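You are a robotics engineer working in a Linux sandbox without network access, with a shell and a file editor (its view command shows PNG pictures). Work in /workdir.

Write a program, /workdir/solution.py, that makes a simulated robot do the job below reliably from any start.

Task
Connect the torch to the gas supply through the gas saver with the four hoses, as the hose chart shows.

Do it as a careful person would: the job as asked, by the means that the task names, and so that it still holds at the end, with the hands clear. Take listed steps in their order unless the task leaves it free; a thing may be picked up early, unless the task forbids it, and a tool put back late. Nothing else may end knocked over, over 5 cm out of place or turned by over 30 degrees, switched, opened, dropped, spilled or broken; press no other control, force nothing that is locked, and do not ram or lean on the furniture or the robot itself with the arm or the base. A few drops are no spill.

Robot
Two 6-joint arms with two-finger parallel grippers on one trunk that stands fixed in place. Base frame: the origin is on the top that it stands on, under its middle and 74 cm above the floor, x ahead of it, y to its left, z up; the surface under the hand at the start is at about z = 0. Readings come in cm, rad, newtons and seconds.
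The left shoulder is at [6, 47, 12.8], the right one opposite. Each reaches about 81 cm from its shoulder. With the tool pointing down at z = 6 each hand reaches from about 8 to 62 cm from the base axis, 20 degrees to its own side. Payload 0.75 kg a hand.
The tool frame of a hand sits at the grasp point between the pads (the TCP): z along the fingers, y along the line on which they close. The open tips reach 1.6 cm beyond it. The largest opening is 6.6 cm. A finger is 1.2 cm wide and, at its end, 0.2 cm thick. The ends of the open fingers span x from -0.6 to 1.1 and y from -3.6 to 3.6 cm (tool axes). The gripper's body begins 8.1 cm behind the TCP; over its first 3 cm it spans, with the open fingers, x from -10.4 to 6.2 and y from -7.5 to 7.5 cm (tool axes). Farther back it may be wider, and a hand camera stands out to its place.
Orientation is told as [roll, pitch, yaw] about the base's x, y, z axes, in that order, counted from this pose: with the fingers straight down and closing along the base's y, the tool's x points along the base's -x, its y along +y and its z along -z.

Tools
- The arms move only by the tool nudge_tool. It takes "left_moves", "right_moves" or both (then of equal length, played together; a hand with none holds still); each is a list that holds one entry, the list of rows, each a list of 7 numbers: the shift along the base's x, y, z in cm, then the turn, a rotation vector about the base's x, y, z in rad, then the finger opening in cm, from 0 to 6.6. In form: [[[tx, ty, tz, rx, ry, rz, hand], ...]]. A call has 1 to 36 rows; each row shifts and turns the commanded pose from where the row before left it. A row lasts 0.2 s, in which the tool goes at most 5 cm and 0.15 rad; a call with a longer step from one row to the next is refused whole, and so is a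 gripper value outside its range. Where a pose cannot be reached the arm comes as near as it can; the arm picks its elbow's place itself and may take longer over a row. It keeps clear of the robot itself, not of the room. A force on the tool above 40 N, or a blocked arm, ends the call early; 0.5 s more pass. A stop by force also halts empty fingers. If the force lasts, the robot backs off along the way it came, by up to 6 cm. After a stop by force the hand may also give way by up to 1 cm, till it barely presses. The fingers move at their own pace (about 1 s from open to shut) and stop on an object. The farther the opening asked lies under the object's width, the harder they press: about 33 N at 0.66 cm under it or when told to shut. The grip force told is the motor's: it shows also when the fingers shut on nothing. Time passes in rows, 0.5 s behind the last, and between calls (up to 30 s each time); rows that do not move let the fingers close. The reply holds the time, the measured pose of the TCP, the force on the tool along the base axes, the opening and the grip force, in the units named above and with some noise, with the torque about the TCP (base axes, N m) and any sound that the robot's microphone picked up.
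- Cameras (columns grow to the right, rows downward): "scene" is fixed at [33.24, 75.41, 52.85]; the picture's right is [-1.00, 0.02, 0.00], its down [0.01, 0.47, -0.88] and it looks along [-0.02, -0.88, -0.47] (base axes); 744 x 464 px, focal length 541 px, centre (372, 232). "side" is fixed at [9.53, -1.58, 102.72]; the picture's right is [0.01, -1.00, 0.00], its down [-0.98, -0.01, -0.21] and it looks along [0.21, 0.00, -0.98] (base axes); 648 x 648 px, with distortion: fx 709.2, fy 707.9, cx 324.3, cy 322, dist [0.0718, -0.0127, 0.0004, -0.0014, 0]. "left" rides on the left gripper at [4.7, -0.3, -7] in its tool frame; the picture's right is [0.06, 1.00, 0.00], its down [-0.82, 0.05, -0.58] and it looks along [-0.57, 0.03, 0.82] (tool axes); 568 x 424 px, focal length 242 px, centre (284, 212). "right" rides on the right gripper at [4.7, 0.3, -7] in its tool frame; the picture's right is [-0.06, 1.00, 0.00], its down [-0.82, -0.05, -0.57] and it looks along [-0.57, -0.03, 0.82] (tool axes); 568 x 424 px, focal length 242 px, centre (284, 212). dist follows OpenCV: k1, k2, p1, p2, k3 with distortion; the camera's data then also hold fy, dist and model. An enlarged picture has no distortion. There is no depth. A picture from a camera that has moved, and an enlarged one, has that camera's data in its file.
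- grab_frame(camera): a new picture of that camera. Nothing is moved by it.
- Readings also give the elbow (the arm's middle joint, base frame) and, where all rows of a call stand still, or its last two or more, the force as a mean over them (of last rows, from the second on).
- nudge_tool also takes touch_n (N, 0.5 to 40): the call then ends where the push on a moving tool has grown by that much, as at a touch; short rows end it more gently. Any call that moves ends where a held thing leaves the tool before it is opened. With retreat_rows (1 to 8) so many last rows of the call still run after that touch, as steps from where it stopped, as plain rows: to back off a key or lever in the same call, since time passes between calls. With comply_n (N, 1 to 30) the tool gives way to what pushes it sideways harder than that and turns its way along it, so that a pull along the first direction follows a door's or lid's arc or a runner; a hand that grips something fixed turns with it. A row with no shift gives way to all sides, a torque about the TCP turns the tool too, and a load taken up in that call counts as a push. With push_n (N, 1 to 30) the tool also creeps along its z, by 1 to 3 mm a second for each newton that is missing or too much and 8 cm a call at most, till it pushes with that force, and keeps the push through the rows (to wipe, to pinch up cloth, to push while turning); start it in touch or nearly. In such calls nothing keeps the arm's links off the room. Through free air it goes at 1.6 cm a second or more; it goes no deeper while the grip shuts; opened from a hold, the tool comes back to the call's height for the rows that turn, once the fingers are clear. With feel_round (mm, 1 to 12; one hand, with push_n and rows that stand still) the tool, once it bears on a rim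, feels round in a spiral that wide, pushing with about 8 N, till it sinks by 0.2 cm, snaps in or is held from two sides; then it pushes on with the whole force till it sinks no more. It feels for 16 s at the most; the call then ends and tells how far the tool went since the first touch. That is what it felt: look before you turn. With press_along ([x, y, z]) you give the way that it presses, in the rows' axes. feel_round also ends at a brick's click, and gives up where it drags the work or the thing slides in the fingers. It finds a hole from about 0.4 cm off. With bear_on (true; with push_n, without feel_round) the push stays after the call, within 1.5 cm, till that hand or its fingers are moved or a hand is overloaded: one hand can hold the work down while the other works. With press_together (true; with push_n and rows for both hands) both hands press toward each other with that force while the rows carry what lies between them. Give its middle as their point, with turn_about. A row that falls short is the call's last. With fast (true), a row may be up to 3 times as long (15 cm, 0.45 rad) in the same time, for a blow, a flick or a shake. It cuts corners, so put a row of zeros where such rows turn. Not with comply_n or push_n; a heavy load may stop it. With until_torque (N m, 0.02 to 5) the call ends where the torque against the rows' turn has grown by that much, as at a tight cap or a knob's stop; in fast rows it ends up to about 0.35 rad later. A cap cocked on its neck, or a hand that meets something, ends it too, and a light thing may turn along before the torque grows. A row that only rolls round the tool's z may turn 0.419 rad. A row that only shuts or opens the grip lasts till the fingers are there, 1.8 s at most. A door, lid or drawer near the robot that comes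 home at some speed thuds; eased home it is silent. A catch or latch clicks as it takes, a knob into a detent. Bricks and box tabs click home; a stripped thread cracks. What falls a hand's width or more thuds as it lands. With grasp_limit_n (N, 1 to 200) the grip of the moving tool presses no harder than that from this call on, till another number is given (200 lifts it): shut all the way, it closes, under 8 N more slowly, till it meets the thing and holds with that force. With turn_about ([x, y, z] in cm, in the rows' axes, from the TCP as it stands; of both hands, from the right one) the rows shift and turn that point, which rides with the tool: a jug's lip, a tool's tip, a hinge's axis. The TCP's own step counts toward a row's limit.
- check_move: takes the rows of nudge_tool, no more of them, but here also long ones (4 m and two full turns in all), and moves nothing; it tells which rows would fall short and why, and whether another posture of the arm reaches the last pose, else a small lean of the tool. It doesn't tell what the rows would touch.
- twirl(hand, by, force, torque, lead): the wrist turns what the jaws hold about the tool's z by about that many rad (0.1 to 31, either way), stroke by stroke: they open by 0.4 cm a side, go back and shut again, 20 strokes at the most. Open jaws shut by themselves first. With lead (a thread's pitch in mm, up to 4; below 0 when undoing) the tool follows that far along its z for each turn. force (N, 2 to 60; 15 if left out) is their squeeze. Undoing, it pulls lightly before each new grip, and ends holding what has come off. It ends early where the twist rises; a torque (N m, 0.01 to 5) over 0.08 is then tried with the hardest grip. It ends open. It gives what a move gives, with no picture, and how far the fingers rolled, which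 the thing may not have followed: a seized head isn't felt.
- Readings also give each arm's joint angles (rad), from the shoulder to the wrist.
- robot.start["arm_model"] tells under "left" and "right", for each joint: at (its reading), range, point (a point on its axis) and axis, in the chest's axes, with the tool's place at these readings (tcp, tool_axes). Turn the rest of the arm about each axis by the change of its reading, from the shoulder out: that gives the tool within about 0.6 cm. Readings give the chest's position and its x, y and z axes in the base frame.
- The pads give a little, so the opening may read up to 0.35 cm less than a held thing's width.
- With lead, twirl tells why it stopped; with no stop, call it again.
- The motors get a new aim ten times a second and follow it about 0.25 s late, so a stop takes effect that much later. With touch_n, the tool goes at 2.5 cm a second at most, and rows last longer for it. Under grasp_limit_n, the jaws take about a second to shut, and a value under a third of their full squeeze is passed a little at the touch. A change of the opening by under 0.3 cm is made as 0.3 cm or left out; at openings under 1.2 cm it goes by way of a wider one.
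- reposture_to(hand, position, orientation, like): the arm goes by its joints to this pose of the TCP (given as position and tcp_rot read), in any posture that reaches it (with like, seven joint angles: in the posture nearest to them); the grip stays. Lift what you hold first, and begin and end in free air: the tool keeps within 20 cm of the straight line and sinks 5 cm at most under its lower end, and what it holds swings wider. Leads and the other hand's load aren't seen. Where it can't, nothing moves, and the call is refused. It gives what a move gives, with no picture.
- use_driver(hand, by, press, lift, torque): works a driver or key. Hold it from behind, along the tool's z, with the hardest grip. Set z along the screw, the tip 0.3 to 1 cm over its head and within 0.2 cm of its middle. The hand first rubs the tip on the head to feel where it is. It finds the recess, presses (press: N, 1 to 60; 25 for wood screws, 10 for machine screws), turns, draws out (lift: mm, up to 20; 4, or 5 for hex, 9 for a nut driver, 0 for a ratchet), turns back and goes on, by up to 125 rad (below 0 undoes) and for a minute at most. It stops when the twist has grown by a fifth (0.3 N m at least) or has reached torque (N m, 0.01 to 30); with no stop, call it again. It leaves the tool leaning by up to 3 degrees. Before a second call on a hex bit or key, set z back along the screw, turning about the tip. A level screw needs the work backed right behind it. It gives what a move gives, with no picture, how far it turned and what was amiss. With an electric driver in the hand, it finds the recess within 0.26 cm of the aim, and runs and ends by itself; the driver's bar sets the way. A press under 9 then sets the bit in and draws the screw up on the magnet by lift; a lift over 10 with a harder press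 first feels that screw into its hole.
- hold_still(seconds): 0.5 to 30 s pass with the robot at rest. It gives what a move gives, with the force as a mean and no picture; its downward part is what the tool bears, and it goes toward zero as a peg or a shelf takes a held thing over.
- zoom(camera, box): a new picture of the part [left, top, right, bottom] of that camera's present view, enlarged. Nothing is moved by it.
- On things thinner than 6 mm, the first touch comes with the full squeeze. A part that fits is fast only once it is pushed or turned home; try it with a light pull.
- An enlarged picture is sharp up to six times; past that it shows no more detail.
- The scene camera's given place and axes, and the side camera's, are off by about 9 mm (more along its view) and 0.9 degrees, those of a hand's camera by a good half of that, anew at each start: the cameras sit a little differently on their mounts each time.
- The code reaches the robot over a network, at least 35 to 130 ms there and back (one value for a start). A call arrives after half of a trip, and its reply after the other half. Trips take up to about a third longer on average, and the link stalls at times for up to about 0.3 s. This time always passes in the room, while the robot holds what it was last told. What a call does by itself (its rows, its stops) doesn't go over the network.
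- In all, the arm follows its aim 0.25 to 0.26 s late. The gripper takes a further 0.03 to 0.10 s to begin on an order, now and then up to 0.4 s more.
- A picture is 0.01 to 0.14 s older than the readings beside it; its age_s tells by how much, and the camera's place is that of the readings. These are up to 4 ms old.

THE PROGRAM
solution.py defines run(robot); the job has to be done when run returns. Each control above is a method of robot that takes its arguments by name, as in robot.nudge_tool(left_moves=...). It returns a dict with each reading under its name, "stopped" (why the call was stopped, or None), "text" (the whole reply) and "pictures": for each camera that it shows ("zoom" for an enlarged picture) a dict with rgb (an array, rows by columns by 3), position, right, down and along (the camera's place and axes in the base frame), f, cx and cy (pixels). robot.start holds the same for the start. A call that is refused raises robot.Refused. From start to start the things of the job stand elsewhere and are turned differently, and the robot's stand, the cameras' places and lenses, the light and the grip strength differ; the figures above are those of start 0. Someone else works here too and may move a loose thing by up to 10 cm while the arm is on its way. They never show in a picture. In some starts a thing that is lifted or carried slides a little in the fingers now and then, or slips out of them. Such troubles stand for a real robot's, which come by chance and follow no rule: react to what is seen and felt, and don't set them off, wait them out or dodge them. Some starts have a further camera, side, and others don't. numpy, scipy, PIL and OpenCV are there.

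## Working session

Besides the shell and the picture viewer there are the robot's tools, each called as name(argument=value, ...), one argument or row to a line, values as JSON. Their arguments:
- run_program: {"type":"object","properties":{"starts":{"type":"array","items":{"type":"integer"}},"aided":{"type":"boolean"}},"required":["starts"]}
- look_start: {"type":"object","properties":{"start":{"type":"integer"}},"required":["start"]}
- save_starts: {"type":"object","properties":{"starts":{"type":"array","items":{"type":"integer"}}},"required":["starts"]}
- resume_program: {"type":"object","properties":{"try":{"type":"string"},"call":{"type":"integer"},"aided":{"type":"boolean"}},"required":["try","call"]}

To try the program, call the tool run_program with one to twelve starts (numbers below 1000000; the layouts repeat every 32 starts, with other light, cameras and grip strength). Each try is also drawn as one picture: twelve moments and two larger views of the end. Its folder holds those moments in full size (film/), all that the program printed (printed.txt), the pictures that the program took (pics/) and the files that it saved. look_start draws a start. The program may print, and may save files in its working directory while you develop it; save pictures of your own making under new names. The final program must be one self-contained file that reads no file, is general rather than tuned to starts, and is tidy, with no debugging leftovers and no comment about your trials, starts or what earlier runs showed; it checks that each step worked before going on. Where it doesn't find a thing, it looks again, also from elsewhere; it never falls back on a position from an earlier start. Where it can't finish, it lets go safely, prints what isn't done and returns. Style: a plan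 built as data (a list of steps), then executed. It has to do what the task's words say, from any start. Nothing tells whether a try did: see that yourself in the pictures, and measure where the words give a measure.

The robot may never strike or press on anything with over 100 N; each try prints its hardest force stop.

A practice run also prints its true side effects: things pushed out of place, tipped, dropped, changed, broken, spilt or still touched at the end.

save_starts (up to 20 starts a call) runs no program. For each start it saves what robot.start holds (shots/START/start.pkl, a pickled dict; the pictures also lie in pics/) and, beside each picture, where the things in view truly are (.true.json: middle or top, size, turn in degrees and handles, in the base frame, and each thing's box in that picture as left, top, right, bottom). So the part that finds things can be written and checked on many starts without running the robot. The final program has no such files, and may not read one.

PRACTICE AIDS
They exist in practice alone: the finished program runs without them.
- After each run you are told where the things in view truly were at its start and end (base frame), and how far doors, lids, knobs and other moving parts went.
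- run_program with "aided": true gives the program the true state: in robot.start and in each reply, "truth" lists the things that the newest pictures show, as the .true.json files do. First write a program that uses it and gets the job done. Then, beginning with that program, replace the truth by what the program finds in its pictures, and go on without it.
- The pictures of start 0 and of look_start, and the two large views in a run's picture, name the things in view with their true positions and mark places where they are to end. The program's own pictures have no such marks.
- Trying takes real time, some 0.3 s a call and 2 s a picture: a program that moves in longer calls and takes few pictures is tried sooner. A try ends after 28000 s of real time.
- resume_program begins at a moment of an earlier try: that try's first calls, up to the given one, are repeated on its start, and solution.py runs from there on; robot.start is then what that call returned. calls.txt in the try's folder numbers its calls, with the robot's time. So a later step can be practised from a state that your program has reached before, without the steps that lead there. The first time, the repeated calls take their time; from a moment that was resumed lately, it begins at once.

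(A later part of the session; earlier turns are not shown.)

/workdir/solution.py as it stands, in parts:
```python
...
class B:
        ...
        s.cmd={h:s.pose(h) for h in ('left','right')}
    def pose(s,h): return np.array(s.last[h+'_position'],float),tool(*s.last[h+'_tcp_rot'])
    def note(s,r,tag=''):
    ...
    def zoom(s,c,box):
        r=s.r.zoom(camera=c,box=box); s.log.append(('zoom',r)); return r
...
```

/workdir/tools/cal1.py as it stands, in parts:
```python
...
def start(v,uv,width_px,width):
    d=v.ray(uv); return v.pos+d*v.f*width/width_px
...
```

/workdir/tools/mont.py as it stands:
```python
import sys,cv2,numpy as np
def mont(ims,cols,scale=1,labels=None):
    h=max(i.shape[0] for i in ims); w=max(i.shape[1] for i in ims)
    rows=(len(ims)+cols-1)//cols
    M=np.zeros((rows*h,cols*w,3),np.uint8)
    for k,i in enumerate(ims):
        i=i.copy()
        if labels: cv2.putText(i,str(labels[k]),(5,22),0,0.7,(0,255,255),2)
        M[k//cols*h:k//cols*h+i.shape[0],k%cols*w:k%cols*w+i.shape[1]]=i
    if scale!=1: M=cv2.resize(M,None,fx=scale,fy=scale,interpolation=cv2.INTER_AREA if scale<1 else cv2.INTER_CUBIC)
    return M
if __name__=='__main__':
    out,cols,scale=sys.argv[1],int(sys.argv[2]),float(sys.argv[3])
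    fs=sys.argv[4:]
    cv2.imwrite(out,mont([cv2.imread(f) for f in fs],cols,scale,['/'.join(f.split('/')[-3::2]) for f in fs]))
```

View /workdir/v/a.jpg

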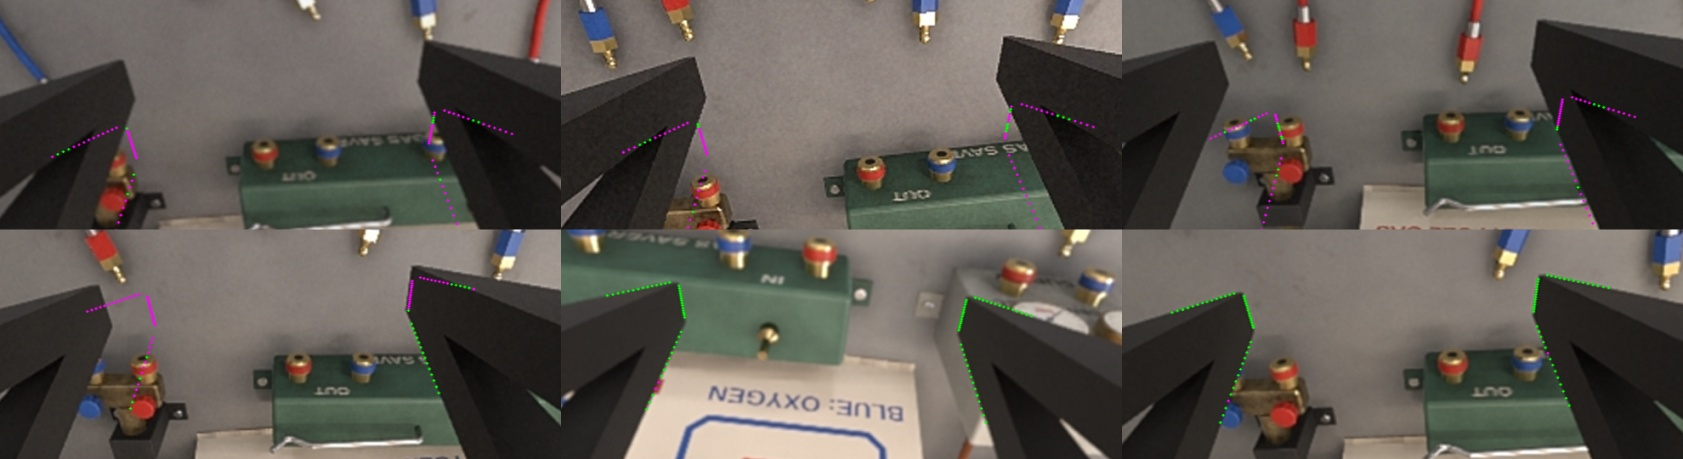

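```bash
cd /workdir; cat > src/v1.py <<'E'
import numpy as np
import cv2
from scipy.ndimage import gaussian_filter1d
from scipy.spatial.transform import Rotation

X, Y, Z = np.eye(3)
TOOL_DOWN = np.diag([-1.0, 1.0, -1.0])
HEX_R, BODY_END, NUT_END, TIP_END = 1.0, 1.05, 1.95, 3.35
FERRULE_R, FERRULE_END = 0.56, -2.25
BORE_R, RING_R, BARREL_R, COLLAR_R, COLLAR_FRONT, COLLAR_BACK = 0.445, 0.513, 1.02, 1.145, 0.36, 1.15
TINT = {'red': np.array([0.63, -1.0, 0.37]), 'blue': np.array([-0.7, 0.0, 0.7])}
BRASS, LIGHT, ANY = np.array([0.5, 0.5, -1.0]), np.ones(3) / 3, np.zeros(3)


def unit(v):
    return v / np.maximum(np.linalg.norm(v, axis=-1, keepdims=True), 1e-9)


def turn(vector):
    return Rotation.from_rotvec(vector).as_matrix()


def turn_of(R):
    return Rotation.from_matrix(R).as_rotvec()


class Pose:
    def __init__(self, p, R):
        self.p, self.R = np.array(p, float), np.array(R, float)

    def __matmul__(self, other):
        return Pose(self.p + self.R @ other.p, self.R @ other.R)

    def inverse(self):
        return Pose(-self.p @ self.R, self.R.T)

    def out(self, points):
        return self.p + points @ self.R.T

    def local(self, points):
        return (points - self.p) @ self.R

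    def shifted(self, step):
        return Pose(self.p + step, self.R)

    @property
    def axis(self):
        return self.R[:, 0]

    @property
    def heading(self):
        return np.arctan2(self.R[1, 0], self.R[0, 0])


class View:
    def __init__(self, picture):
        self.rgb = np.asarray(picture['rgb'], np.float32)
        axes = np.array([picture['right'], picture['down'], picture['along']]).T
        self.eye = Pose(picture['position'], Rotation.from_matrix(axes).as_matrix())
        self.f, self.centre = picture['f'], np.array([picture['cx'], picture['cy']])

    def project(self, points):
        q = self.eye.local(points)
        return self.centre + self.f * q[..., :2] / np.maximum(q[..., 2:], 0.1)

    def ray(self, uv):
        q = (np.asarray(uv, float) - self.centre) / self.f
        return np.concatenate([q, np.ones_like(q[..., :1])], -1) @ self.eye.R.T

    def depth(self, point):
        return self.eye.local(point)[..., 2]

    def sample(self, uv, image=None):
        image = self.rgb if image is None else image
        flat = (uv - 0.5).astype(np.float32).reshape(-1, uv.shape[-2], 2)
        parts = [cv2.remap(image, part, None, cv2.INTER_LINEAR, borderMode=cv2.BORDER_REPLICATE)
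                 for part in np.array_split(flat, 1 + len(flat) // 30000)]
        return np.concatenate(parts).reshape(uv.shape[:-1] + image.shape[2:])

    def shows(self, uv, margin=2):
        h, w = self.rgb.shape[:2]
        return (uv[..., 0] > margin) & (uv[..., 0] < w - margin) & (uv[..., 1] > margin) & (uv[..., 1] < h - margin)


def edge(points, tangents, outward, feature):
    return np.stack(np.broadcast_arrays(points, tangents, outward, feature), 1).astype(float)


def line(a, b, count, outward, feature):
    return edge(a + np.linspace(0.12, 0.88, count)[:, None] * (b - a), unit(b - a), outward, feature)


def behind_rod(points, eye, start, end, radius):
    sight = points[:, None] + np.arange(0.05, 6, 0.1)[:, None] * unit(eye - points)[:, None]
    return ((sight[..., 0] > start) & (sight[..., 0] < end) & (np.hypot(sight[..., 1], sight[..., 2]) < radius)).any(1)


def plug_edges(eye, colour):
    angle = np.arange(7) * np.pi / 3
    corner = HEX_R * np.stack([0 * angle, np.cos(angle), np.sin(angle)], 1)
    normal = unit(corner[:-1] + corner[1:])
    seen = normal @ eye > HEX_R * 0.866 + 0.05
    from_behind = eye[0] < -BODY_END
    tint, rear, front, nut = TINT[colour], -BODY_END * X, BODY_END * X, NUT_END * X
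    edges = []
    for k in range(6):
        a, b = corner[k], corner[k + 1]
        if seen[k]:
            edges += [line(a + front, b + front, 8, X, tint), line(a + nut, b + nut, 6, X, BRASS),
                      line(a + rear, b + rear, 8, -X, ANY if from_behind else tint)]
        elif from_behind:
            edges.append(line(a + rear, b + rear, 8, normal[k], tint))
        if seen[k] != seen[k - 1]:
            edges += [line(a + rear, a + front, 12, a, tint), line(a + front, a + nut, 4, a, BRASS)]
        elif seen[k]:
            edges.append(line(a + rear, a + front, 6, a, ANY))
    edges = np.concatenate(edges)
    return edges[~behind_rod(edges[:, 0], eye, -9, -BODY_END, FERRULE_R + 0.1)]


def socket_edges(eye, colour):
    angle = np.arange(48) * np.pi / 24
    out = np.stack([0 * angle, np.cos(angle), np.sin(angle)], 1)
    along = np.cross(X, out)
    facing, aside, tint = out @ eye - COLLAR_R, np.linalg.norm(eye[1:]), TINT[colour]
    edges = [edge(out * BORE_R, along, out, -LIGHT)[::2], edge(out * RING_R, along, out, -BRASS),
             edge(out * BARREL_R + COLLAR_FRONT * X, along, out, -tint)[facing > 0.1 * aside],
             edge(out * COLLAR_R + COLLAR_BACK * X, along, out, tint)[facing > 0],
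             edge(out * COLLAR_R + COLLAR_FRONT * X, along, out, tint)[(facing < 0) & (facing > -0.08 * abs(eye[0]))]]
    if aside > 1.5 * COLLAR_R:
        for sign in (-1, 1):
            limb = turn(X * (np.arctan2(eye[2], eye[1]) + sign * np.arccos(COLLAR_R / aside))) @ Y * COLLAR_R
            edges.append(line(limb + COLLAR_FRONT * X, limb + COLLAR_BACK * X, 6, limb, tint))
    return np.concatenate(edges)


def finger_edges(opening):
    edges = []
    for side in (-1, 1):
        inner = side * opening / 2
        heel, toe = np.array([0.88, inner, 1.6]), np.array([-0.167, inner, 1.6])
        edges += [line(heel, toe, 14, -side * Y, -LIGHT),
                  line(heel, np.array([1.115, inner + side, 0.0]), 14, X, -LIGHT),
                  line(toe, np.array([-0.693, inner, -1.5]), 14, -side * Y, -LIGHT)]
    return np.concatenate(edges)


def outline(view, pose, edges):
    points, tangents, outward, _ = edges.transpose(1, 0, 2)
    uv = view.project(pose.out(points))
    along = unit(view.project(pose.out(points + 0.01 * tangents)) - uv)
    across = np.stack([-along[:, 1], along[:, 0]], 1)
    flip = ((view.project(pose.out(points + 0.01 * outward)) - uv) * across).sum(1) < 0
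    return uv, along, np.where(flip[:, None], -across, across)


def slide(view, pose, model, reach, depth_reach):
    """The shift of a model, within reach, at which its outline lies best on the picture's contrasts."""
    edges = model(pose.local(view.eye.p))
    edges = edges[edges[:, 3].any(1)]
    uv, _, across = outline(view, pose, edges)
    middle = pose.out(edges[:, 0].mean(0))
    depth, centre = view.depth(middle), view.project(middle)
    step = max(1.5, 0.06 * view.f / depth)
    image = cv2.GaussianBlur(view.rgb, (0, 0), step / 2)
    span = np.arange(-1, 1.001, step * depth / (reach * view.f)) * reach * view.f / depth
    shifts = np.stack(np.meshgrid(span, span), -1).reshape(-1, 1, 2)
    size = np.abs(uv - centre).max()
    best = (-np.inf, pose)
    for farther in np.linspace(-depth_reach, depth_reach, 1 + 2 * int(depth_reach / depth * size / step + 0.5)) \
            if depth_reach / depth * size / step > 0.5 else [0.0]:
        at = centre + (uv - centre) * depth / (depth + farther) + shifts
        contrast = ((view.sample(at - step * across, image) - view.sample(at + step * across, image)) * edges[:, 3]).sum(2)
        score = np.tanh(contrast / 25).mean(1)
        k = score.argmax()
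        if score[k] > best[0]:
            best = (score[k], pose.shifted(view.eye.p + view.ray(centre + shifts[k, 0]) * (depth + farther) - middle))
    return best[1]


def find_edges(view, pose, edges, reach):
    uv, along, across = outline(view, pose, edges)
    s = np.arange(-reach - 3, reach + 3.01, 0.5)
    grid = uv[:, None] + s[:, None] * across[:, None]
    profile = sum(view.sample(grid + k * along[:, None]) for k in (-1, 0, 1)) / 3
    slope = 2 * gaussian_filter1d(profile, max(1.6, reach / 5), axis=1, order=1)
    feature = edges[:, 3]
    free = ~feature.any(1)
    strength = np.where(free[:, None], np.linalg.norm(slope, axis=2) / 1.7, -(slope * feature[:, None]).sum(2))
    i = np.arange(len(edges))
    k = 4 + np.argmax((strength * np.exp(-0.5 * (s / reach) ** 2))[:, 4:-4], 1)
    for _ in range(2):
        k += np.where(strength[i, k + 1] > strength[i, k], 1, np.where(strength[i, k - 1] > strength[i, k], -1, 0))
    a, b, c = strength[i, k - 1], strength[i, k], strength[i, k + 1]
    offset = s[k] + 0.25 * np.clip((a - c) / np.minimum(a - 2 * b + c, -1e-6), -2, 2)
    weight = np.clip((b * max(1, reach / 8) - 1.5) / 4, 0, 1)
    weight *= view.shows(uv) & (np.abs(offset) < reach + 0.5) & (~free | (reach < 5))
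    return uv + offset[:, None] * across, across, weight


def fit(view, pose, model, reaches, stiffness, prior=None):
    """Lay a model's edges on the picture's. Gives the pose and the share of edges that were met."""
    prior, hold = prior or pose, np.square(stiffness) + 1e-3
    for reach in reaches:
        edges = model(pose.local(view.eye.p))
        if len(edges) < 12:
            return pose, 0.0
        found, across, weight = find_edges(view, pose, edges, reach)

        def miss(at):
            return ((view.project(at.out(edges[:, 0])) - found) * across).sum(1)

        for k in range(5):
            r = miss(pose)
            J = np.stack([miss(pose @ Pose(d[:3], turn(d[3:]))) - r for d in np.eye(6) * 1e-4], 1) / 1e-4
            scale = max(0.5, reach / (2 + 1.5 * k))
            w = weight / (1 + (r / scale) ** 2) ** 2 / (2 * scale) ** 2
            away = np.r_[(pose.p - prior.p) @ pose.R, turn_of(prior.R.T @ pose.R)]
            d = -np.linalg.solve(J.T @ (J * w[:, None]) + np.diag(hold), J.T @ (w * r) + hold * away)
            pose = pose @ Pose(d[:3], turn(d[3:]))
    met = (weight > 0.3) & (np.abs(miss(pose)) < 1.3)
    return pose, float(met[edges[:, 3].any(1)].mean())
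E
cat > src/exp1.py <<'E'
import pickle,time
LOG=[]
def tool(heading,tilt,roll=0.0):
    return turn(Z*heading)@turn(X*roll)@turn(-Y*tilt)@TOOL_DOWN
def show(P): return f"{np.round(P.p,2)} {np.round(np.degrees(turn_of(P.R)),1)}"
class Hand:
    def __init__(s,robot,name):
        s.robot,s.name=robot,name; s.read(robot.start); s.aim=s.pose; s.grip=6.6
        s.mount=s.pose.inverse()@View(robot.start['pictures'][name]).eye
        s.off=np.zeros(3)
    def read(s,r):
        s.reply=r; n=s.name
        s.pose=Pose(r[n+'_position'],Rotation.from_euler('xyz',r[n+'_tcp_rot']).as_matrix()@TOOL_DOWN)
        s.force=np.array(r[n+'_contact_force']); s.opening=r[n+'_opening']
    def move(s,goal,grip=None,step=2.5,rest=1,say=False,**kw):
        s.grip=s.grip if grip is None else grip
        d,w=goal.p-s.aim.p,turn_of(goal.R@s.aim.R.T)
        n=int(max(1,np.ceil(np.linalg.norm(d)/step),np.ceil(np.linalg.norm(w)/0.1)))
        rows=[[*map(float,d/n),*map(float,w/n),s.grip]]*n+[[0]*6+[s.grip]]*rest
        r=s.robot.nudge_tool(**{s.name+'_moves':[rows]},**kw); s.read(r); s.aim=goal
        LOG.append((s.name,goal.p,goal.R,{k:v for k,v in r.items() if k not in('pictures',)}))
        extra=[l for l in r['text'].split('\n') if not l.startswith(('left','right','chest','time'))]
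        if say or extra or r['stopped']: print('  move',np.round(goal.p,2),'lag',np.round(s.pose.p-goal.p,2),'F',s.force,'o',s.opening,r['stopped'],extra)
        return r
    def look(s,point=None,width=None):
        if point is None: return View(s.robot.grab_frame(camera=s.name)['pictures'][s.name])
        q=(s.pose@s.mount).local(point); u,v=np.array([284,212])+242.1*q[:2]/q[2]
        w=float(np.clip(width*242.1/q[2],95,568)); h=w*424/568
        l,t=float(np.clip(u-w/2,0,568-w)),float(np.clip(v-h/2,0,424-h))
        r=s.robot.zoom(camera=s.name,box=[l,t,l+w,t+h]); s.truth=r.get('truth')
        return View(r['pictures']['zoom'])
def level(P):
    return Pose(P.p,turn(Z*P.heading))
def calib(h,v):
    m=lambda e:finger_edges(h.opening)
    P,g=fit(v,slide(v,h.pose,m,1.2,1.3),m,[5,3,3],[1,1,1,150,150,100])
    h.off=h.pose.local(P.p); print('fingers',h.name,np.round(h.off,2),g)
TILT=0.3
def grasp_pose(h,P,up=0.0):
    R=P.R@tool(0,TILT)
    return Pose(P.out(np.array([-0.1,0,up]))-R@(h.off+[0.35,0,0.9]),R)
def pick(h,P,col):
    m=lambda e:plug_edges(e,col)
    h.move(grasp_pose(h,P,9),3.6)
    for up,reach in ((2.5,2.0),(0.3,0.8)):
        v=h.look(P.p,9); P,g=fit(v,slide(v,P,m,reach,reach/2),m,[8,5,3,3],[0,0,0,10,10,3]); print('plug',show(P),round(g,2))
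        P=level(P); G=grasp_pose(h,P,up); h.move(G.shifted((h.aim.p-h.pose.p)*(up<1)),step=1.5,say=True)
    v=h.look(P.p,7); P,g=fit(v,slide(v,P,m,0.5,0.3),m,[8,5,3,3],[0,0,0,10,10,3]); print('plug',show(P),round(g,2),'in tool',h.pose.local(P.p)-h.off)
    h.move(h.aim.shifted(grasp_pose(h,level(P)).p-h.pose.p),say=True)
    h.move(h.aim,0,rest=6,say=True)
    held=h.pose.inverse()@P; held.p[1]=h.off[1]
    h.move(h.aim.shifted([-1,0,5]),step=1)
    v=h.look((h.pose@held).p,5); P,g=fit(v,slide(v,h.pose@held,m,0.5,0.5),m,[12,8,5,3,3],[0,0,0,3,3,3])
    held=h.pose.inverse()@P; print('held',np.round(held.p-h.off,2),show(Pose(P.p,tool(0,TILT)@held.R)),round(g,2),[t for t in h.truth or [] if np.linalg.norm(np.array(t['centre'])-P.p)<2.5])
    return held
def hidden(S,P,eyeS,E):
    T=P.inverse()@S; pts=T.out(E[:,0]); e=T.out(eyeS)
    return E[~(behind_rod(pts,e,-1,NUT_END+0.05,1.05)|behind_rod(pts,e,0,TIP_END+0.05,0.48))]
def measure(h,held,S,col,reach):
    P=h.pose@held
    v=h.look((P.p+S.p)/2,7.5)
    P,g=fit(v,P,lambda e:plug_edges(e,col),[6,4,3],[1,1,1,10,10,10])
    held=h.pose.inverse()@P
    m=lambda e:hidden(S,P,e,socket_edges(e,col))
    S=slide(v,S,lambda e:socket_edges(e,col),reach,reach/2) if reach else S
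    S,g2=fit(v,S,m,[8,5,3,3],[0,0,0,100,5,5])
    rel=S.inverse()@P
    print('tip in socket',np.round(rel.out(TIP_END*X),2),'axis',np.round(np.degrees(rel.axis[1:]),1),round(g,2),round(g2,2),'S',show(S),'held',np.round(held.p-h.off,2))
    return held,S
def want(held,S,gap,err=(0,0)):
    R=S.R
    return Pose(S.out(np.array([-gap-TIP_END,*err])),R)@held.inverse()
def insert(h,held,S,col,err=(0,0)):
    h.move(want(held,S,3).shifted([0,0,1]))
    h.move(want(held,S,2),step=1)
    held,S=measure(h,held,S,col,1.0)
    for k in range(5):
        G=want(held,S,0.8,err); lag=Pose(h.aim.p-h.pose.p,h.aim.R@h.pose.R.T)
        A=Pose(G.p+lag.p,lag.R@G.R)
        h.move(A.shifted(-2*S.axis),step=1,rest=0); h.move(A,step=0.7,say=True)
        held,S=measure(h,held,S,col,0.4)
        if np.linalg.norm(S.local((h.pose@held).out(TIP_END*X))[1:]-err)<0.06: break
    for k in range(16):
        r=h.move(h.aim.shifted(0.3*S.axis),step=0.15,rest=2,say=True)
        print('     tip',np.round(S.local((h.pose@held).out(TIP_END*X)),2))
        if 'click' in r['text'] or r['stopped']: break
    held,S=measure(h,held,S,col,0)
    for k in range(3):
        r=h.move(h.aim.shifted(-0.6*S.axis),step=0.3,rest=2,say=True)
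        print('     tip',np.round(S.local((h.pose@held).out(TIP_END*X)),2))
    h.move(h.pose,3.4,rest=5,say=True)
    held,S=measure(h,held,S,col,0)
    h.move(h.aim.shifted([-2,0,8]))
def run(robot):
    L,Rr=Hand(robot,'left'),Hand(robot,'right')
    calib(L,View(robot.start['pictures']['left']))
    Rr.move(Pose([25,-32,25],tool(0,0)))
    for c,yaw,s in (((39.6,26.6),5,(43.5,24.4,4)),):
        P=Pose([*c,0.87],turn(Z*np.radians(yaw))); P=P.shifted(-0.55*P.axis)
        held=pick(L,P,'red')
        insert(L,held,Pose(s,turn(Z*0.06)),'red')
    pickle.dump(LOG,open('log.pkl','wb'))
E
cat src/v1.py src/exp1.py > solution.py
```

```text
(no output)
```

run_program(
  starts=[0],
  aided=true,
)

```text
start 0: the program ran to its end; ended at 56 s after 40 calls; force stops 0; side effects: none; picture: runs/006_start0/film.png
truly, at the start (base frame, cm): blue hose middle [17.5, 11.0, 0.5]; blue hose plug middle [26.2, 27.0, 0.9], turned -75.0 degrees; blue hose plug middle [33.0, 1.4, 0.9], turned -75.0 degrees; red hose middle [31.1, 18.5, 0.5]; red hose plug middle [39.6, 26.6, 0.9], turned -85.0 degrees; red hose plug middle [41.0, 12.2, 0.9], turned -85.0 degrees; blue hose middle [23.9, -25.8, 0.7]; blue hose plug middle [30.7, -8.9, 0.9], turned -63.0 degrees; blue hose plug middle [40.0, -32.1, 0.9], turned -64.0 degrees; red hose middle [18.7, -11.9, 0.5]; red hose plug middle [27.6, -3.3, 0.9], turned -79.0 degrees; red hose plug middle [28.1, -17.6, 0.9], turned -78.0 degrees; hose chart middle [61.2, -5.8, 14.8], turned -89.0 degrees
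truly, at the end (base frame, cm): blue hose middle [17.5, 11.0, 0.5]; blue hose plug middle [26.2, 27.0, 0.9], turned -75.0 degrees; blue hose plug middle [33.0, 1.4, 0.9], turned -75.0 degrees; red hose middle [32.0, 17.4, 2.1]; red hose plug middle [41.7, 23.6, 4.5], turned -92.0 degrees; red hose plug middle [40.9, 12.1, 0.9], turned -78.0 degrees; blue hose middle [23.9, -25.8, 0.7]; blue hose plug middle [30.7, -8.9, 0.9], turned -63.0 degrees; blue hose plug middle [40.0, -32.1, 0.9], turned -64.0 degrees; red hose middle [18.7, -11.9, 0.5]; red hose plug middle [27.6, -3.3, 0.9], turned -79.0 degrees; red hose plug middle [28.1, -17.6, 0.9], turned -78.0 degrees; scrap tray middle [28.0, 49.0, 1.5], turned -90.0 degrees; hose chart middle [61.2, -5.8, 14.8], turned -89.0 degrees
7  0.42 -0.  ] F [-3.1  3.3 -0.3] o 1.86 None []
     tip [-0.42  0.08 -0.01]
  move [40.38 23.81  5.21] lag [-0.49  0.39  0.08] F [-2.5  3.3 -0.2] o 1.86 None []
     tip [-0.05  0.03  0.08]
  move [40.68 23.83  5.2 ] lag [-0.68  0.32  0.06] F [-2.7  1.2 -0.8] o 1.86 None []
     tip [ 0.06 -0.04  0.05]
  move [40.98 23.85  5.19] lag [-0.79  0.29  0.04] F [-4.6  3.   1.2] o 1.86 None []
     tip [ 0.25 -0.05  0.02]
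  move [41.28 23.86  5.18] lag [-1.04  0.26  0.04] F [-8.5  4.7  4. ] o 1.86 None []
     tip [ 0.3  -0.06  0.  ]
  move [41.58 23.88  5.17] lag [-1.2   0.22 -0.04] F [-11.6   5.9   3.9] o 1.86 None []
     tip [ 0.43 -0.09 -0.11]
  move [41.88 23.89  5.16] lag [-1.12  0.22 -0.05] F [-11.5   4.8   3.2] o 1.86 None []
     tip [ 0.81 -0.12 -0.12]
  move [42.18 23.91  5.14] lag [-1.41  0.18 -0.06] F [-15.3   7.    5.5] o 1.86 None []
     tip [ 0.82 -0.13 -0.16]
  move [42.48 23.93  5.13] lag [-1.69  0.13 -0.08] F [-18.4   8.5   7.6] o 1.86 None []
     tip [ 0.83 -0.14 -0.21]
  move [42.78 23.94  5.12] lag [-1.97  0.1  -0.09] F [-23.9   9.6   9.8] o 1.86 None []
     tip [ 0.84 -0.15 -0.26]
  move [43.08 23.96  5.11] lag [-2.25  0.06 -0.11] F [-26.8  11.3  12.3] o 1.86 None []
     tip [ 0.86 -0.17 -0.3 ]
  move [43.38 23.98  5.1 ] lag [-2.23  0.05 -0.36] F [-23.2  10.9   6.1] o 1.67 None []
     tip [ 1.18 -0.19 -0.57]
  move [43.68 23.99  5.09] lag [-2.49  0.06 -0.41] F [-28.   11.8   9.3] o 1.63 None []
     tip [ 1.22 -0.17 -0.64]
  move [43.98 24.01  5.08] lag [-2.54  0.04 -0.51] F [-27.4  11.7   8.9] o 1.63 None []
     tip [ 1.47 -0.18 -0.75]
  move [44.27 24.03  5.07] lag [-2.6   0.04 -0.59] F [-28.9  11.5   9. ] o 1.63 None []
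     tip [ 1.7  -0.16 -0.84]
  move [44.57 24.04  5.05] lag [-2.77 -0.01 -0.61] F [-29.9  12.3   8.1] o 1.6 None []
     tip [ 1.82 -0.22 -0.89]
tip in socket [ 1.13 -0.03 -0.52] axis [-0.3 -1.8] 0.31 0.44 S [43.72 23.89  4.  ] [-0.1  2.8  4.2] held [ 0.33 -0.05  0.57]
  move [43.98 24.    5.08] lag [-2.15  0.04 -0.65] F [-22.7   7.5   9.1] o 1.6 None []
     tip [ 1.16 -0.02 -0.53]
  move [43.38 23.95  5.11] lag [-1.55  0.11 -0.69] F [-10.2   0.9   3.3] o 1.6 None []
     tip [ 1.17  0.   -0.5 ]
  move [42.78 23.91  5.14] lag [-0.96  0.18 -0.71] F [-1.7 -2.3 -1.6] o 1.6 None []
     tip [ 1.17  0.03 -0.45]
  move [41.82 24.09  4.43] lag [-0.33  0.51 -0.3 ] F [ 3.  -2.7 -2.1] o 3.38 None []
tip in socket [ 1.15  0.51 -0.99] axis [ 1.  -0.8] 0.02 0.49 S [43.44 23.93  4.19] [-0.1  3.2  3. ] held [ 0.35 -0.07  0.58]
```

```bash
cd /workdir/runs/006_start0; head -24 printed.txt | cut -c1-260; cat > /workdir/tools/lastpics.py <<'E'
import cv2,glob,sys
sys.path.insert(0,'/workdir/tools')
from mont import mont
d=sys.argv[1]; sel=sys.argv[2]; cols=int(sys.argv[3]) if len(sys.argv)>3 else 3; sc=float(sys.argv[4]) if len(sys.argv)>4 else 1
d=glob.glob(f'/workdir/runs/{int(d):03d}_*')[0]
fs=[f for f in sorted(glob.glob(d+'/pics/*.png')) if '/000_' not in f]
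if ':' in sel: fs=eval(f'fs[{sel}]')
else: fs=[f for k in sel.split(',') for f in fs if int(f.split('/')[-1].split('_')[0])==int(k)]
cv2.imwrite('/workdir/v/a.jpg',mont([cv2.resize(cv2.imread(f),(568,424)) for f in fs],cols,sc,[f.split('/')[-1][:-4] for f in fs]))
E
python3 /workdir/tools/lastpics.py 6 -6:
```

```text
fingers left [ 0.18 -0.26  0.07] 0.9642857142857143
plug [38.42 26.64  0.54] [-0.4  1.7  8.4] 1.0
  move [38.49 26.91  4.12] lag [0.01 0.31 0.45] F [ 0.3 -0.6  1.8] o 3.61 None []
plug [38.73 26.9   0.57] [-0.1  1.6  8.8] 0.96
  move [38.8  26.86  1.5 ] lag [0.08 0.18 0.53] F [ 0.8 -0.5  2.2] o 3.61 None []
plug [38.79 26.92  0.59] [-0.2  1.5  8.9] 0.94 in tool [0.36073357 0.16493355 1.27198191]
  move [38.78 27.01  1.14] lag [-0.05  0.09  0.55] F [-0.6 -1.   3. ] o 3.61 None []
  move [38.78 27.01  1.14] lag [-0.03  0.38  0.54] F [-3.6  3.1  9. ] o 1.86 None []
held [0.09 0.01 0.98] [37.41 27.45  4.42] [0.1 1.8 0.8] 0.82 [{'name': 'red hose plug', 'centre': [38.2, 27.2, 4.7], 'size': [2.0, 1.7, 5.6], 'yaw': -84.0, 'tilt': 89, 'foot_top_z': [3.8, 5.6]}]
tip in socket [-2.46  0.65 -0.14] axis [0.2 1.3] 0.75 0.94 S [43.41 24.24  4.03] [-0.1  2.   3.2] held [0.13 0.01 0.96]
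  move [39.78 23.78  5.23] lag [-0.54  0.37 -0.04] F [-3.4  2.9 -1. ] o 1.86 None []
tip in socket [-0.69  0.02 -0.05] axis [-0.3  0.8] 0.85 0.91 S [43.34 24.09  4.14] [-0.1  2.2  3.1] held [0.08 0.02 0.89]
  move [40.08 23.8   5.22] lag [-0.57  0.42 -0.  ] F [-3.1  3.3 -0.3] o 1.86 None []
     tip [-0.42  0.08 -0.01]
  move [40.38 23.81  5.21] lag [-0.49  0.39  0.08] F [-2.5  3.3 -0.2] o 1.86 None []
     tip [-0.05  0.03  0.08]
  move [40.68 23.83  5.2 ] lag [-0.68  0.32  0.06] F [-2.7  1.2 -0.8] o 1.86 None []
     tip [ 0.06 -0.04  0.05]
  move [40.98 23.85  5.19] lag [-0.79  0.29  0.04] F [-4.6  3.   1.2] o 1.86 None []
     tip [ 0.25 -0.05  0.02]
  move [41.28 23.86  5.18] lag [-1.04  0.26  0.04] F [-8.5  4.7  4. ] o 1.86 None []
     tip [ 0.3  -0.06  0.  ]
  move [41.58 23.88  5.17] lag [-1.2   0.22 -0.04] F [-11.6   5.9   3.9] o 1.86 None []
     tip [ 0.43 -0.09 -0.11]
```

View /workdir/v/a.jpg

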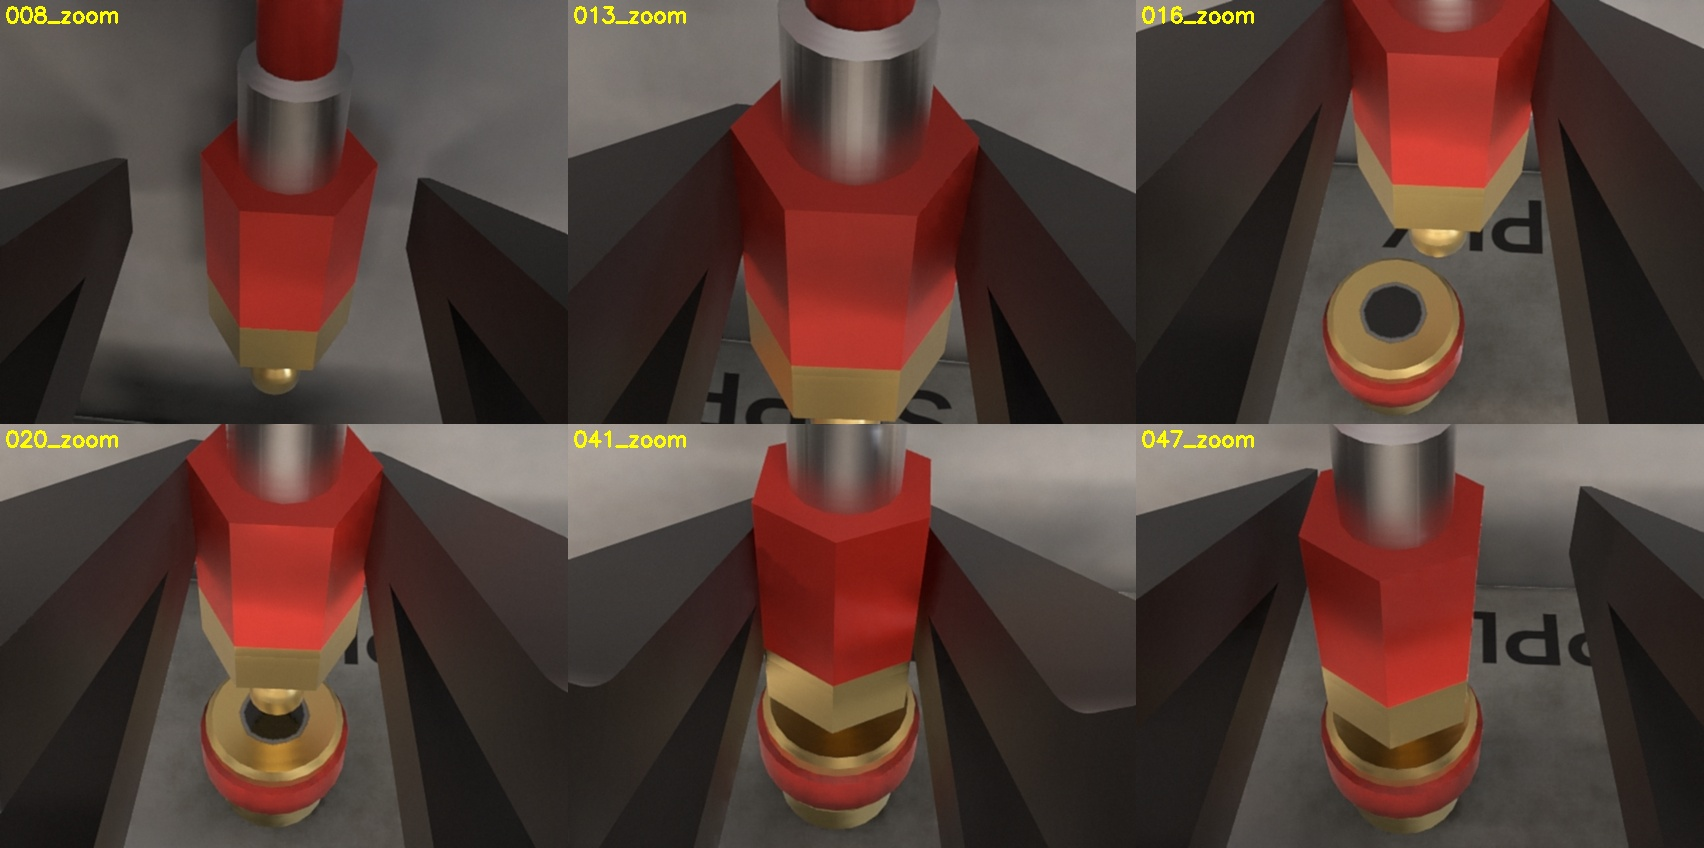

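```bash
cd /workdir; python3 - <<'E'
import pickle,sys,json
sys.path.insert(0,'src')
from v1 import *
L=pickle.load(open('runs/006_start0/log.pkl','rb'))
keys=set()
for n,p,R,r in L: keys|=set(r)
print(keys)
for n,p,R,r in L[13:22]: print(p.round(2),r['left_contact_force'],r['left_moment'],r['left_grasp_force'],[l for l in r['text'].split('\n') if 'sound' in l or 'hear' in l or 'click' in l])
def load(f):
    p=json.load(open(f[:-4]+'.json')); p['rgb']=cv2.imread(f)[:,:,::-1]; return View(p)
for f in ('041','047'):
    v=load(f'runs/006_start0/pics/{f}_zoom.png')
    S=Pose([43.5,23.95,4.1],turn([0,.04,.06]))
    m=lambda e:socket_edges(e,'red')[24+48:]
    S,g=fit(v,slide(v,S,m,0.6,0.3),m,[8,5,3,3],[0,0,0,100,100,100])
    P=S@Pose([-2.3,0,0],turn([.5,0,0])); m=lambda e:plug_edges(e,'red')
    P,g2=fit(v,slide(v,P,m,0.6,0.6),m,[12,8,5,3,3],[0,0,0,1,3,3])
    rel=S.inverse()@P; print(S.p.round(2),rel.out(TIP_END*X).round(2),np.degrees(turn_of(rel.R)).round(1),g,g2)
E
cat runs/006_start0/calls.txt | tail -3
```

```text
{'right_tcp_rot', 'left_opening', 'right_contact_force', "left joints allow a turn about the tool's z of", 'right_joint angles', 'right_mean force', 'truth', 'left_grasp_force', "right joints allow a turn about the tool's z of", 'left_tcp_rot', 'right_moment', 'left_position', 'chest axes', 'right_grasp_force', 'right_elbow', 'left_moment', 'left_mean force', 'left_elbow', 'stopped', 'time_s', 'chest position', 'left_contact_force', 'right_position', 'left_joint angles', 'right_opening', 'text'}
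[40.68 23.83  5.2 ] [-2.7, 1.2, -0.8] [-0.01, -0.04, -0.07] 33.5 []
[40.98 23.85  5.19] [-4.6, 3.0, 1.2] [-0.03, -0.13, -0.03] 33.0 []
[41.28 23.86  5.18] [-8.5, 4.7, 4.0] [-0.04, -0.21, 0.01] 33.4 []
[41.58 23.88  5.17] [-11.6, 5.9, 3.9] [-0.04, -0.12, 0.06] 33.2 []
[41.88 23.89  5.16] [-11.5, 4.8, 3.2] [-0.05, -0.12, 0.03] 33.7 []
[42.18 23.91  5.14] [-15.3, 7.0, 5.5] [-0.03, -0.19, 0.06] 33.0 []
[42.48 23.93  5.13] [-18.4, 8.5, 7.6] [-0.02, -0.07, 0.12] 32.9 []
[42.78 23.94  5.12] [-23.9, 9.6, 9.8] [0.01, 0.0, 0.13] 33.2 []
[43.08 23.96  5.11] [-26.8, 11.3, 12.3] [0.04, 0.06, 0.18] 33.3 []
[43.36 23.84  4.21] [ 0.92 -0.01  0.01] [33.8 -4.1  0.8] 0.8333333333333334 0.922077922077922
[43.45 23.92  4.18] [0.86 0.01 0.01] [33.8 -2.3  0.1] 0.9074074074074074 0.8333333333333334
38 53.7 s nudge_tool
39 53.9 s zoom
40 55.5 s nudge_tool
```

View /workdir/runs/006_start0/film.png

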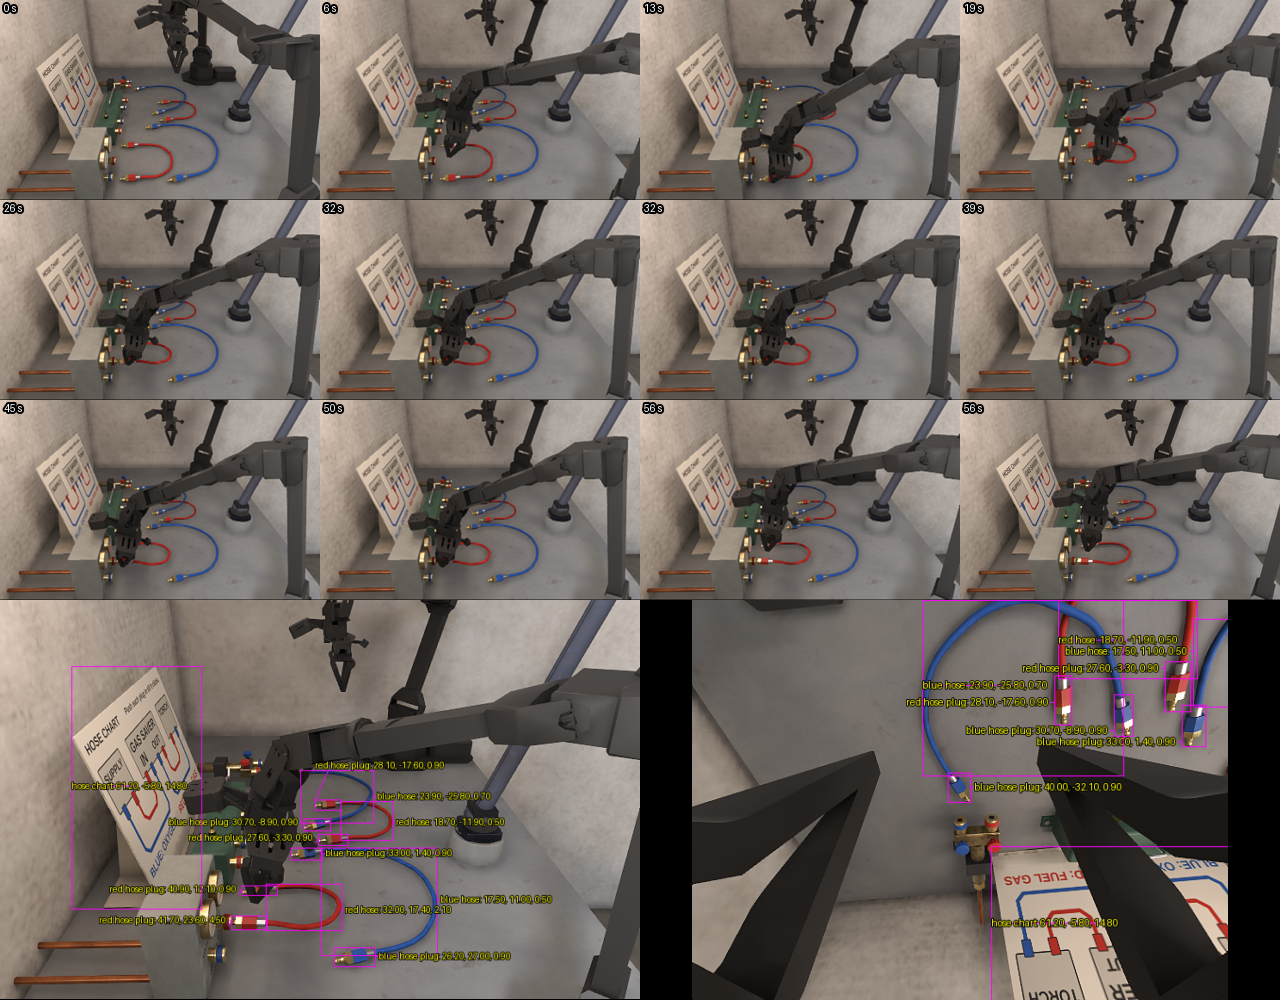

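```bash
cd /workdir; sed -n '30,40p' runs/006_start0/calls.txt; python3 - <<'E'
s=open('src/exp1.py').read()
s=s[:s.index('def run(robot)')].replace("s.mount=s.pose.inverse()@View(robot.start['pictures'][name]).eye","s.mount=s.pose.inverse()@View(robot.grab_frame(camera=name)['pictures'][name]).eye")
open('src/exp0.py','w').write(s)
E
cat src/v1.py src/exp0.py > solution.py; cat >> solution.py <<'E'
def tr(h):
    v=h.look(np.array([42,24,4.2]),8)
    S=Pose([43.5,23.95,4.1],turn([0,.04,.06]))
    m=lambda e:socket_edges(e,'red')[24+48:]
    S,g=fit(v,slide(v,S,m,0.8,0.3),m,[8,5,3,3],[0,0,0,100,100,100])
    P=S@Pose([-2.3,0,0],turn([.5,0,0])); m=lambda e:plug_edges(e,'red')
    P,g2=fit(v,slide(v,P,m,0.6,0.6),m,[12,8,5,3,3],[0,0,0,1,3,3])
    rel=S.inverse()@P; print('     ',rel.out(TIP_END*X).round(2),np.degrees(turn_of(rel.R)).round(1),round(g,2),round(g2,2),[(t['centre'],t['yaw'],t['tilt']) for t in h.truth if 'red hose plug' in t['name'] and t['centre'][1]>20])
def run(robot):
    h=Hand(robot,'left')
    h.move(h.aim.shifted([-0.7,-0.3,0.6]),say=True)
    h.move(h.aim,0,rest=6,say=True); tr(h)
    for k in range(8):
        r=h.move(h.aim.shifted([0.5,0,0.04]),step=0.25,rest=2,say=True)
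        if k%2: tr(h)
        if r['stopped']: break
    h.aim=h.pose if r['stopped'] else h.aim
    for k in range(12):
        r=h.move(h.aim.shifted([-0.6,0,-0.04]),step=0.3,rest=2,say=True)
        if k%3==2: tr(h)
E
```

```text
30 41.9 s nudge_tool
31 43.6 s nudge_tool
32 45.2 s nudge_tool
33 46.8 s nudge_tool
34 47.0 s zoom
35 48.6 s nudge_tool
36 50.2 s nudge_tool
37 51.9 s nudge_tool
38 53.7 s nudge_tool
39 53.9 s zoom
40 55.5 s nudge_tool
```

resume_program(
  try="runs/006_start0",
  call=39,
  aided=true,
)

```text
start 0: the program ran to its end; ended at 92 s after 32 calls; force stops 0; side effects: red hose a is still touched; picture: runs/007_start0/film.png
truly, at the start (base frame, cm): blue hose middle [17.5, 11.0, 0.5]; blue hose plug middle [26.2, 27.0, 0.9], turned -75.0 degrees; blue hose plug middle [33.0, 1.4, 0.9], turned -75.0 degrees; red hose middle [31.1, 18.5, 0.5]; red hose plug middle [39.6, 26.6, 0.9], turned -85.0 degrees; red hose plug middle [41.0, 12.2, 0.9], turned -85.0 degrees; blue hose middle [23.9, -25.8, 0.7]; blue hose plug middle [30.7, -8.9, 0.9], turned -63.0 degrees; blue hose plug middle [40.0, -32.1, 0.9], turned -64.0 degrees; red hose middle [18.7, -11.9, 0.5]; red hose plug middle [27.6, -3.3, 0.9], turned -79.0 degrees; red hose plug middle [28.1, -17.6, 0.9], turned -78.0 degrees; hose chart middle [61.2, -5.8, 14.8], turned -89.0 degrees
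truly, at the end (base frame, cm): blue hose middle [17.5, 11.0, 0.5]; blue hose plug middle [26.2, 27.0, 0.9], turned -75.0 degrees; blue hose plug middle [33.0, 1.4, 0.9], turned -75.0 degrees; red hose middle [30.1, 16.6, 2.2]; red hose plug middle [37.6, 24.0, 4.9], turned -92.0 degrees; red hose plug middle [40.9, 12.1, 0.9], turned -78.0 degrees; blue hose middle [23.9, -25.8, 0.7]; blue hose plug middle [30.7, -8.9, 0.9], turned -63.0 degrees; blue hose plug middle [40.0, -32.1, 0.9], turned -64.0 degrees; red hose middle [18.7, -11.9, 0.5]; red hose plug middle [27.6, -3.3, 0.9], turned -79.0 degrees; red hose plug middle [28.1, -17.6, 0.9], turned -78.0 degrees; scrap tray middle [28.0, 49.0, 1.5], turned -90.0 degrees; hose chart middle [61.2, -5.8, 14.8], turned -89.0 degrees
6] o 1.63 None []
      [0.78 0.   0.02] [33.3 -2.  -1.7] 0.87 0.82 [([41.7, 23.6, 4.5], -92.0, 91)]
  move [41.31 24.31  4.78] lag [-0.47 -0.12 -0.03] F [-2.3  0.2  0.4] o 1.63 None []
  move [41.81 24.31  4.82] lag [-1.01 -0.18  0.01] F [-13.1   5.9  -0.1] o 1.63 None []
      [0.81 0.   0.01] [33.  -0.5 -1.7] 0.89 0.78 [([41.7, 23.6, 4.5], -91.0, 90)]
  move [42.31 24.31  4.86] lag [-1.39 -0.24 -0.07] F [-17.8   7.7   1.2] o 1.63 None []
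  move [42.81 24.31  4.9 ] lag [-1.81 -0.3  -0.2 ] F [-21.5   9.3   3.6] o 1.63 None []
      [ 0.93 -0.    0.02] [31.6 -2.2  0.3] 0.81 0.88 [([41.8, 23.5, 4.4], -91.0, 92)]
  move [43.31 24.31  4.94] lag [-2.27 -0.35 -0.31] F [-26.3  11.6   5.7] o 1.63 None []
  move [43.81 24.31  4.98] lag [-2.49 -0.36 -0.43] F [-30.7  13.9   8. ] o 1.63 None []
      [ 0.97 -0.01  0.03] [30.2 -3.5  1.1] 0.89 0.88 [([41.9, 23.5, 4.4], -92.0, 93)]
  move [44.31 24.31  5.02] lag [-2.59 -0.39 -0.64] F [-32.7  15.7   6. ] o 1.6 None []
  move [44.81 24.31  5.06] lag [-2.7  -0.36 -0.77] F [-31.8  14.3   5.1] o 1.52 None []
      [ 1.04 -0.01  0.02] [25.2 -3.9  0.7] 0.81 0.96 [([41.9, 23.5, 4.4], -92.0, 93)]
  move [44.21 24.31  5.02] lag [-2.08 -0.36 -0.75] F [-25.6  10.4   7.8] o 1.52 None []
  move [43.61 24.31  4.98] lag [-1.46 -0.34 -0.74] F [-15.    2.9   5. ] o 1.52 None []
  move [43.01 24.31  4.94] lag [-0.87 -0.31 -0.7 ] F [-6.7 -0.6  0.3] o 1.52 None []
      [ 1.03 -0.    0.03] [24.4 -4.   0.8] 0.81 0.94 [([41.9, 23.5, 4.4], -92.0, 93)]
  move [42.41 24.31  4.9 ] lag [-0.28 -0.27 -0.66] F [ 3.  -4.8 -0.7] o 1.52 None []
  move [41.81 24.31  4.86] lag [ 0.01 -0.23 -0.61] F [ 8.1 -6.4  0. ] o 1.52 None []
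  move [41.21 24.31  4.82] lag [-0.2  -0.17 -0.45] F [ 2.7 -4.   0.2] o 1.52 None []
      [-0.09  0.06  0.11] [24.2 -2.6 -0.6] 0.85 0.83 [([40.8, 23.6, 4.6], -92.0, 92)]
  move [40.61 24.31  4.78] lag [ 0.13  0.1  -0.07] F [ 3.6 -2.5 -0.8] o 1.52 None []
  move [40.01 24.31  4.74] lag [ 0.22  0.1  -0.05] F [ 3.7 -2.   0.3] o 1.52 None []
  move [39.41 24.31  4.7 ] lag [0.21 0.19 0.02] F [ 4.3 -3.5 -0.7] o 1.52 None []
      [ 1.36  0.16 -0.97] [20.9  1.9 -1.3] 0.89 0.19 [([39.4, 23.9, 4.9], -92.0, 92)]
  move [38.81 24.31  4.66] lag [ 0.18  0.13 -0.01] F [ 3.8 -2.8  0.4] o 1.48 None []
  move [38.21 24.31  4.62] lag [0.26 0.19 0.07] F [ 3.4 -3.7 -0.4] o 1.48 None []
  move [37.61 24.31  4.58] lag [0.21 0.22 0.19] F [ 4.4 -3.1  0.5] o 1.48 None []
      [1.29 0.21 0.39] [32.4 -0.3  0.1] 0.91 0.21 [([37.6, 24.0, 4.9], -92.0, 93)]
```

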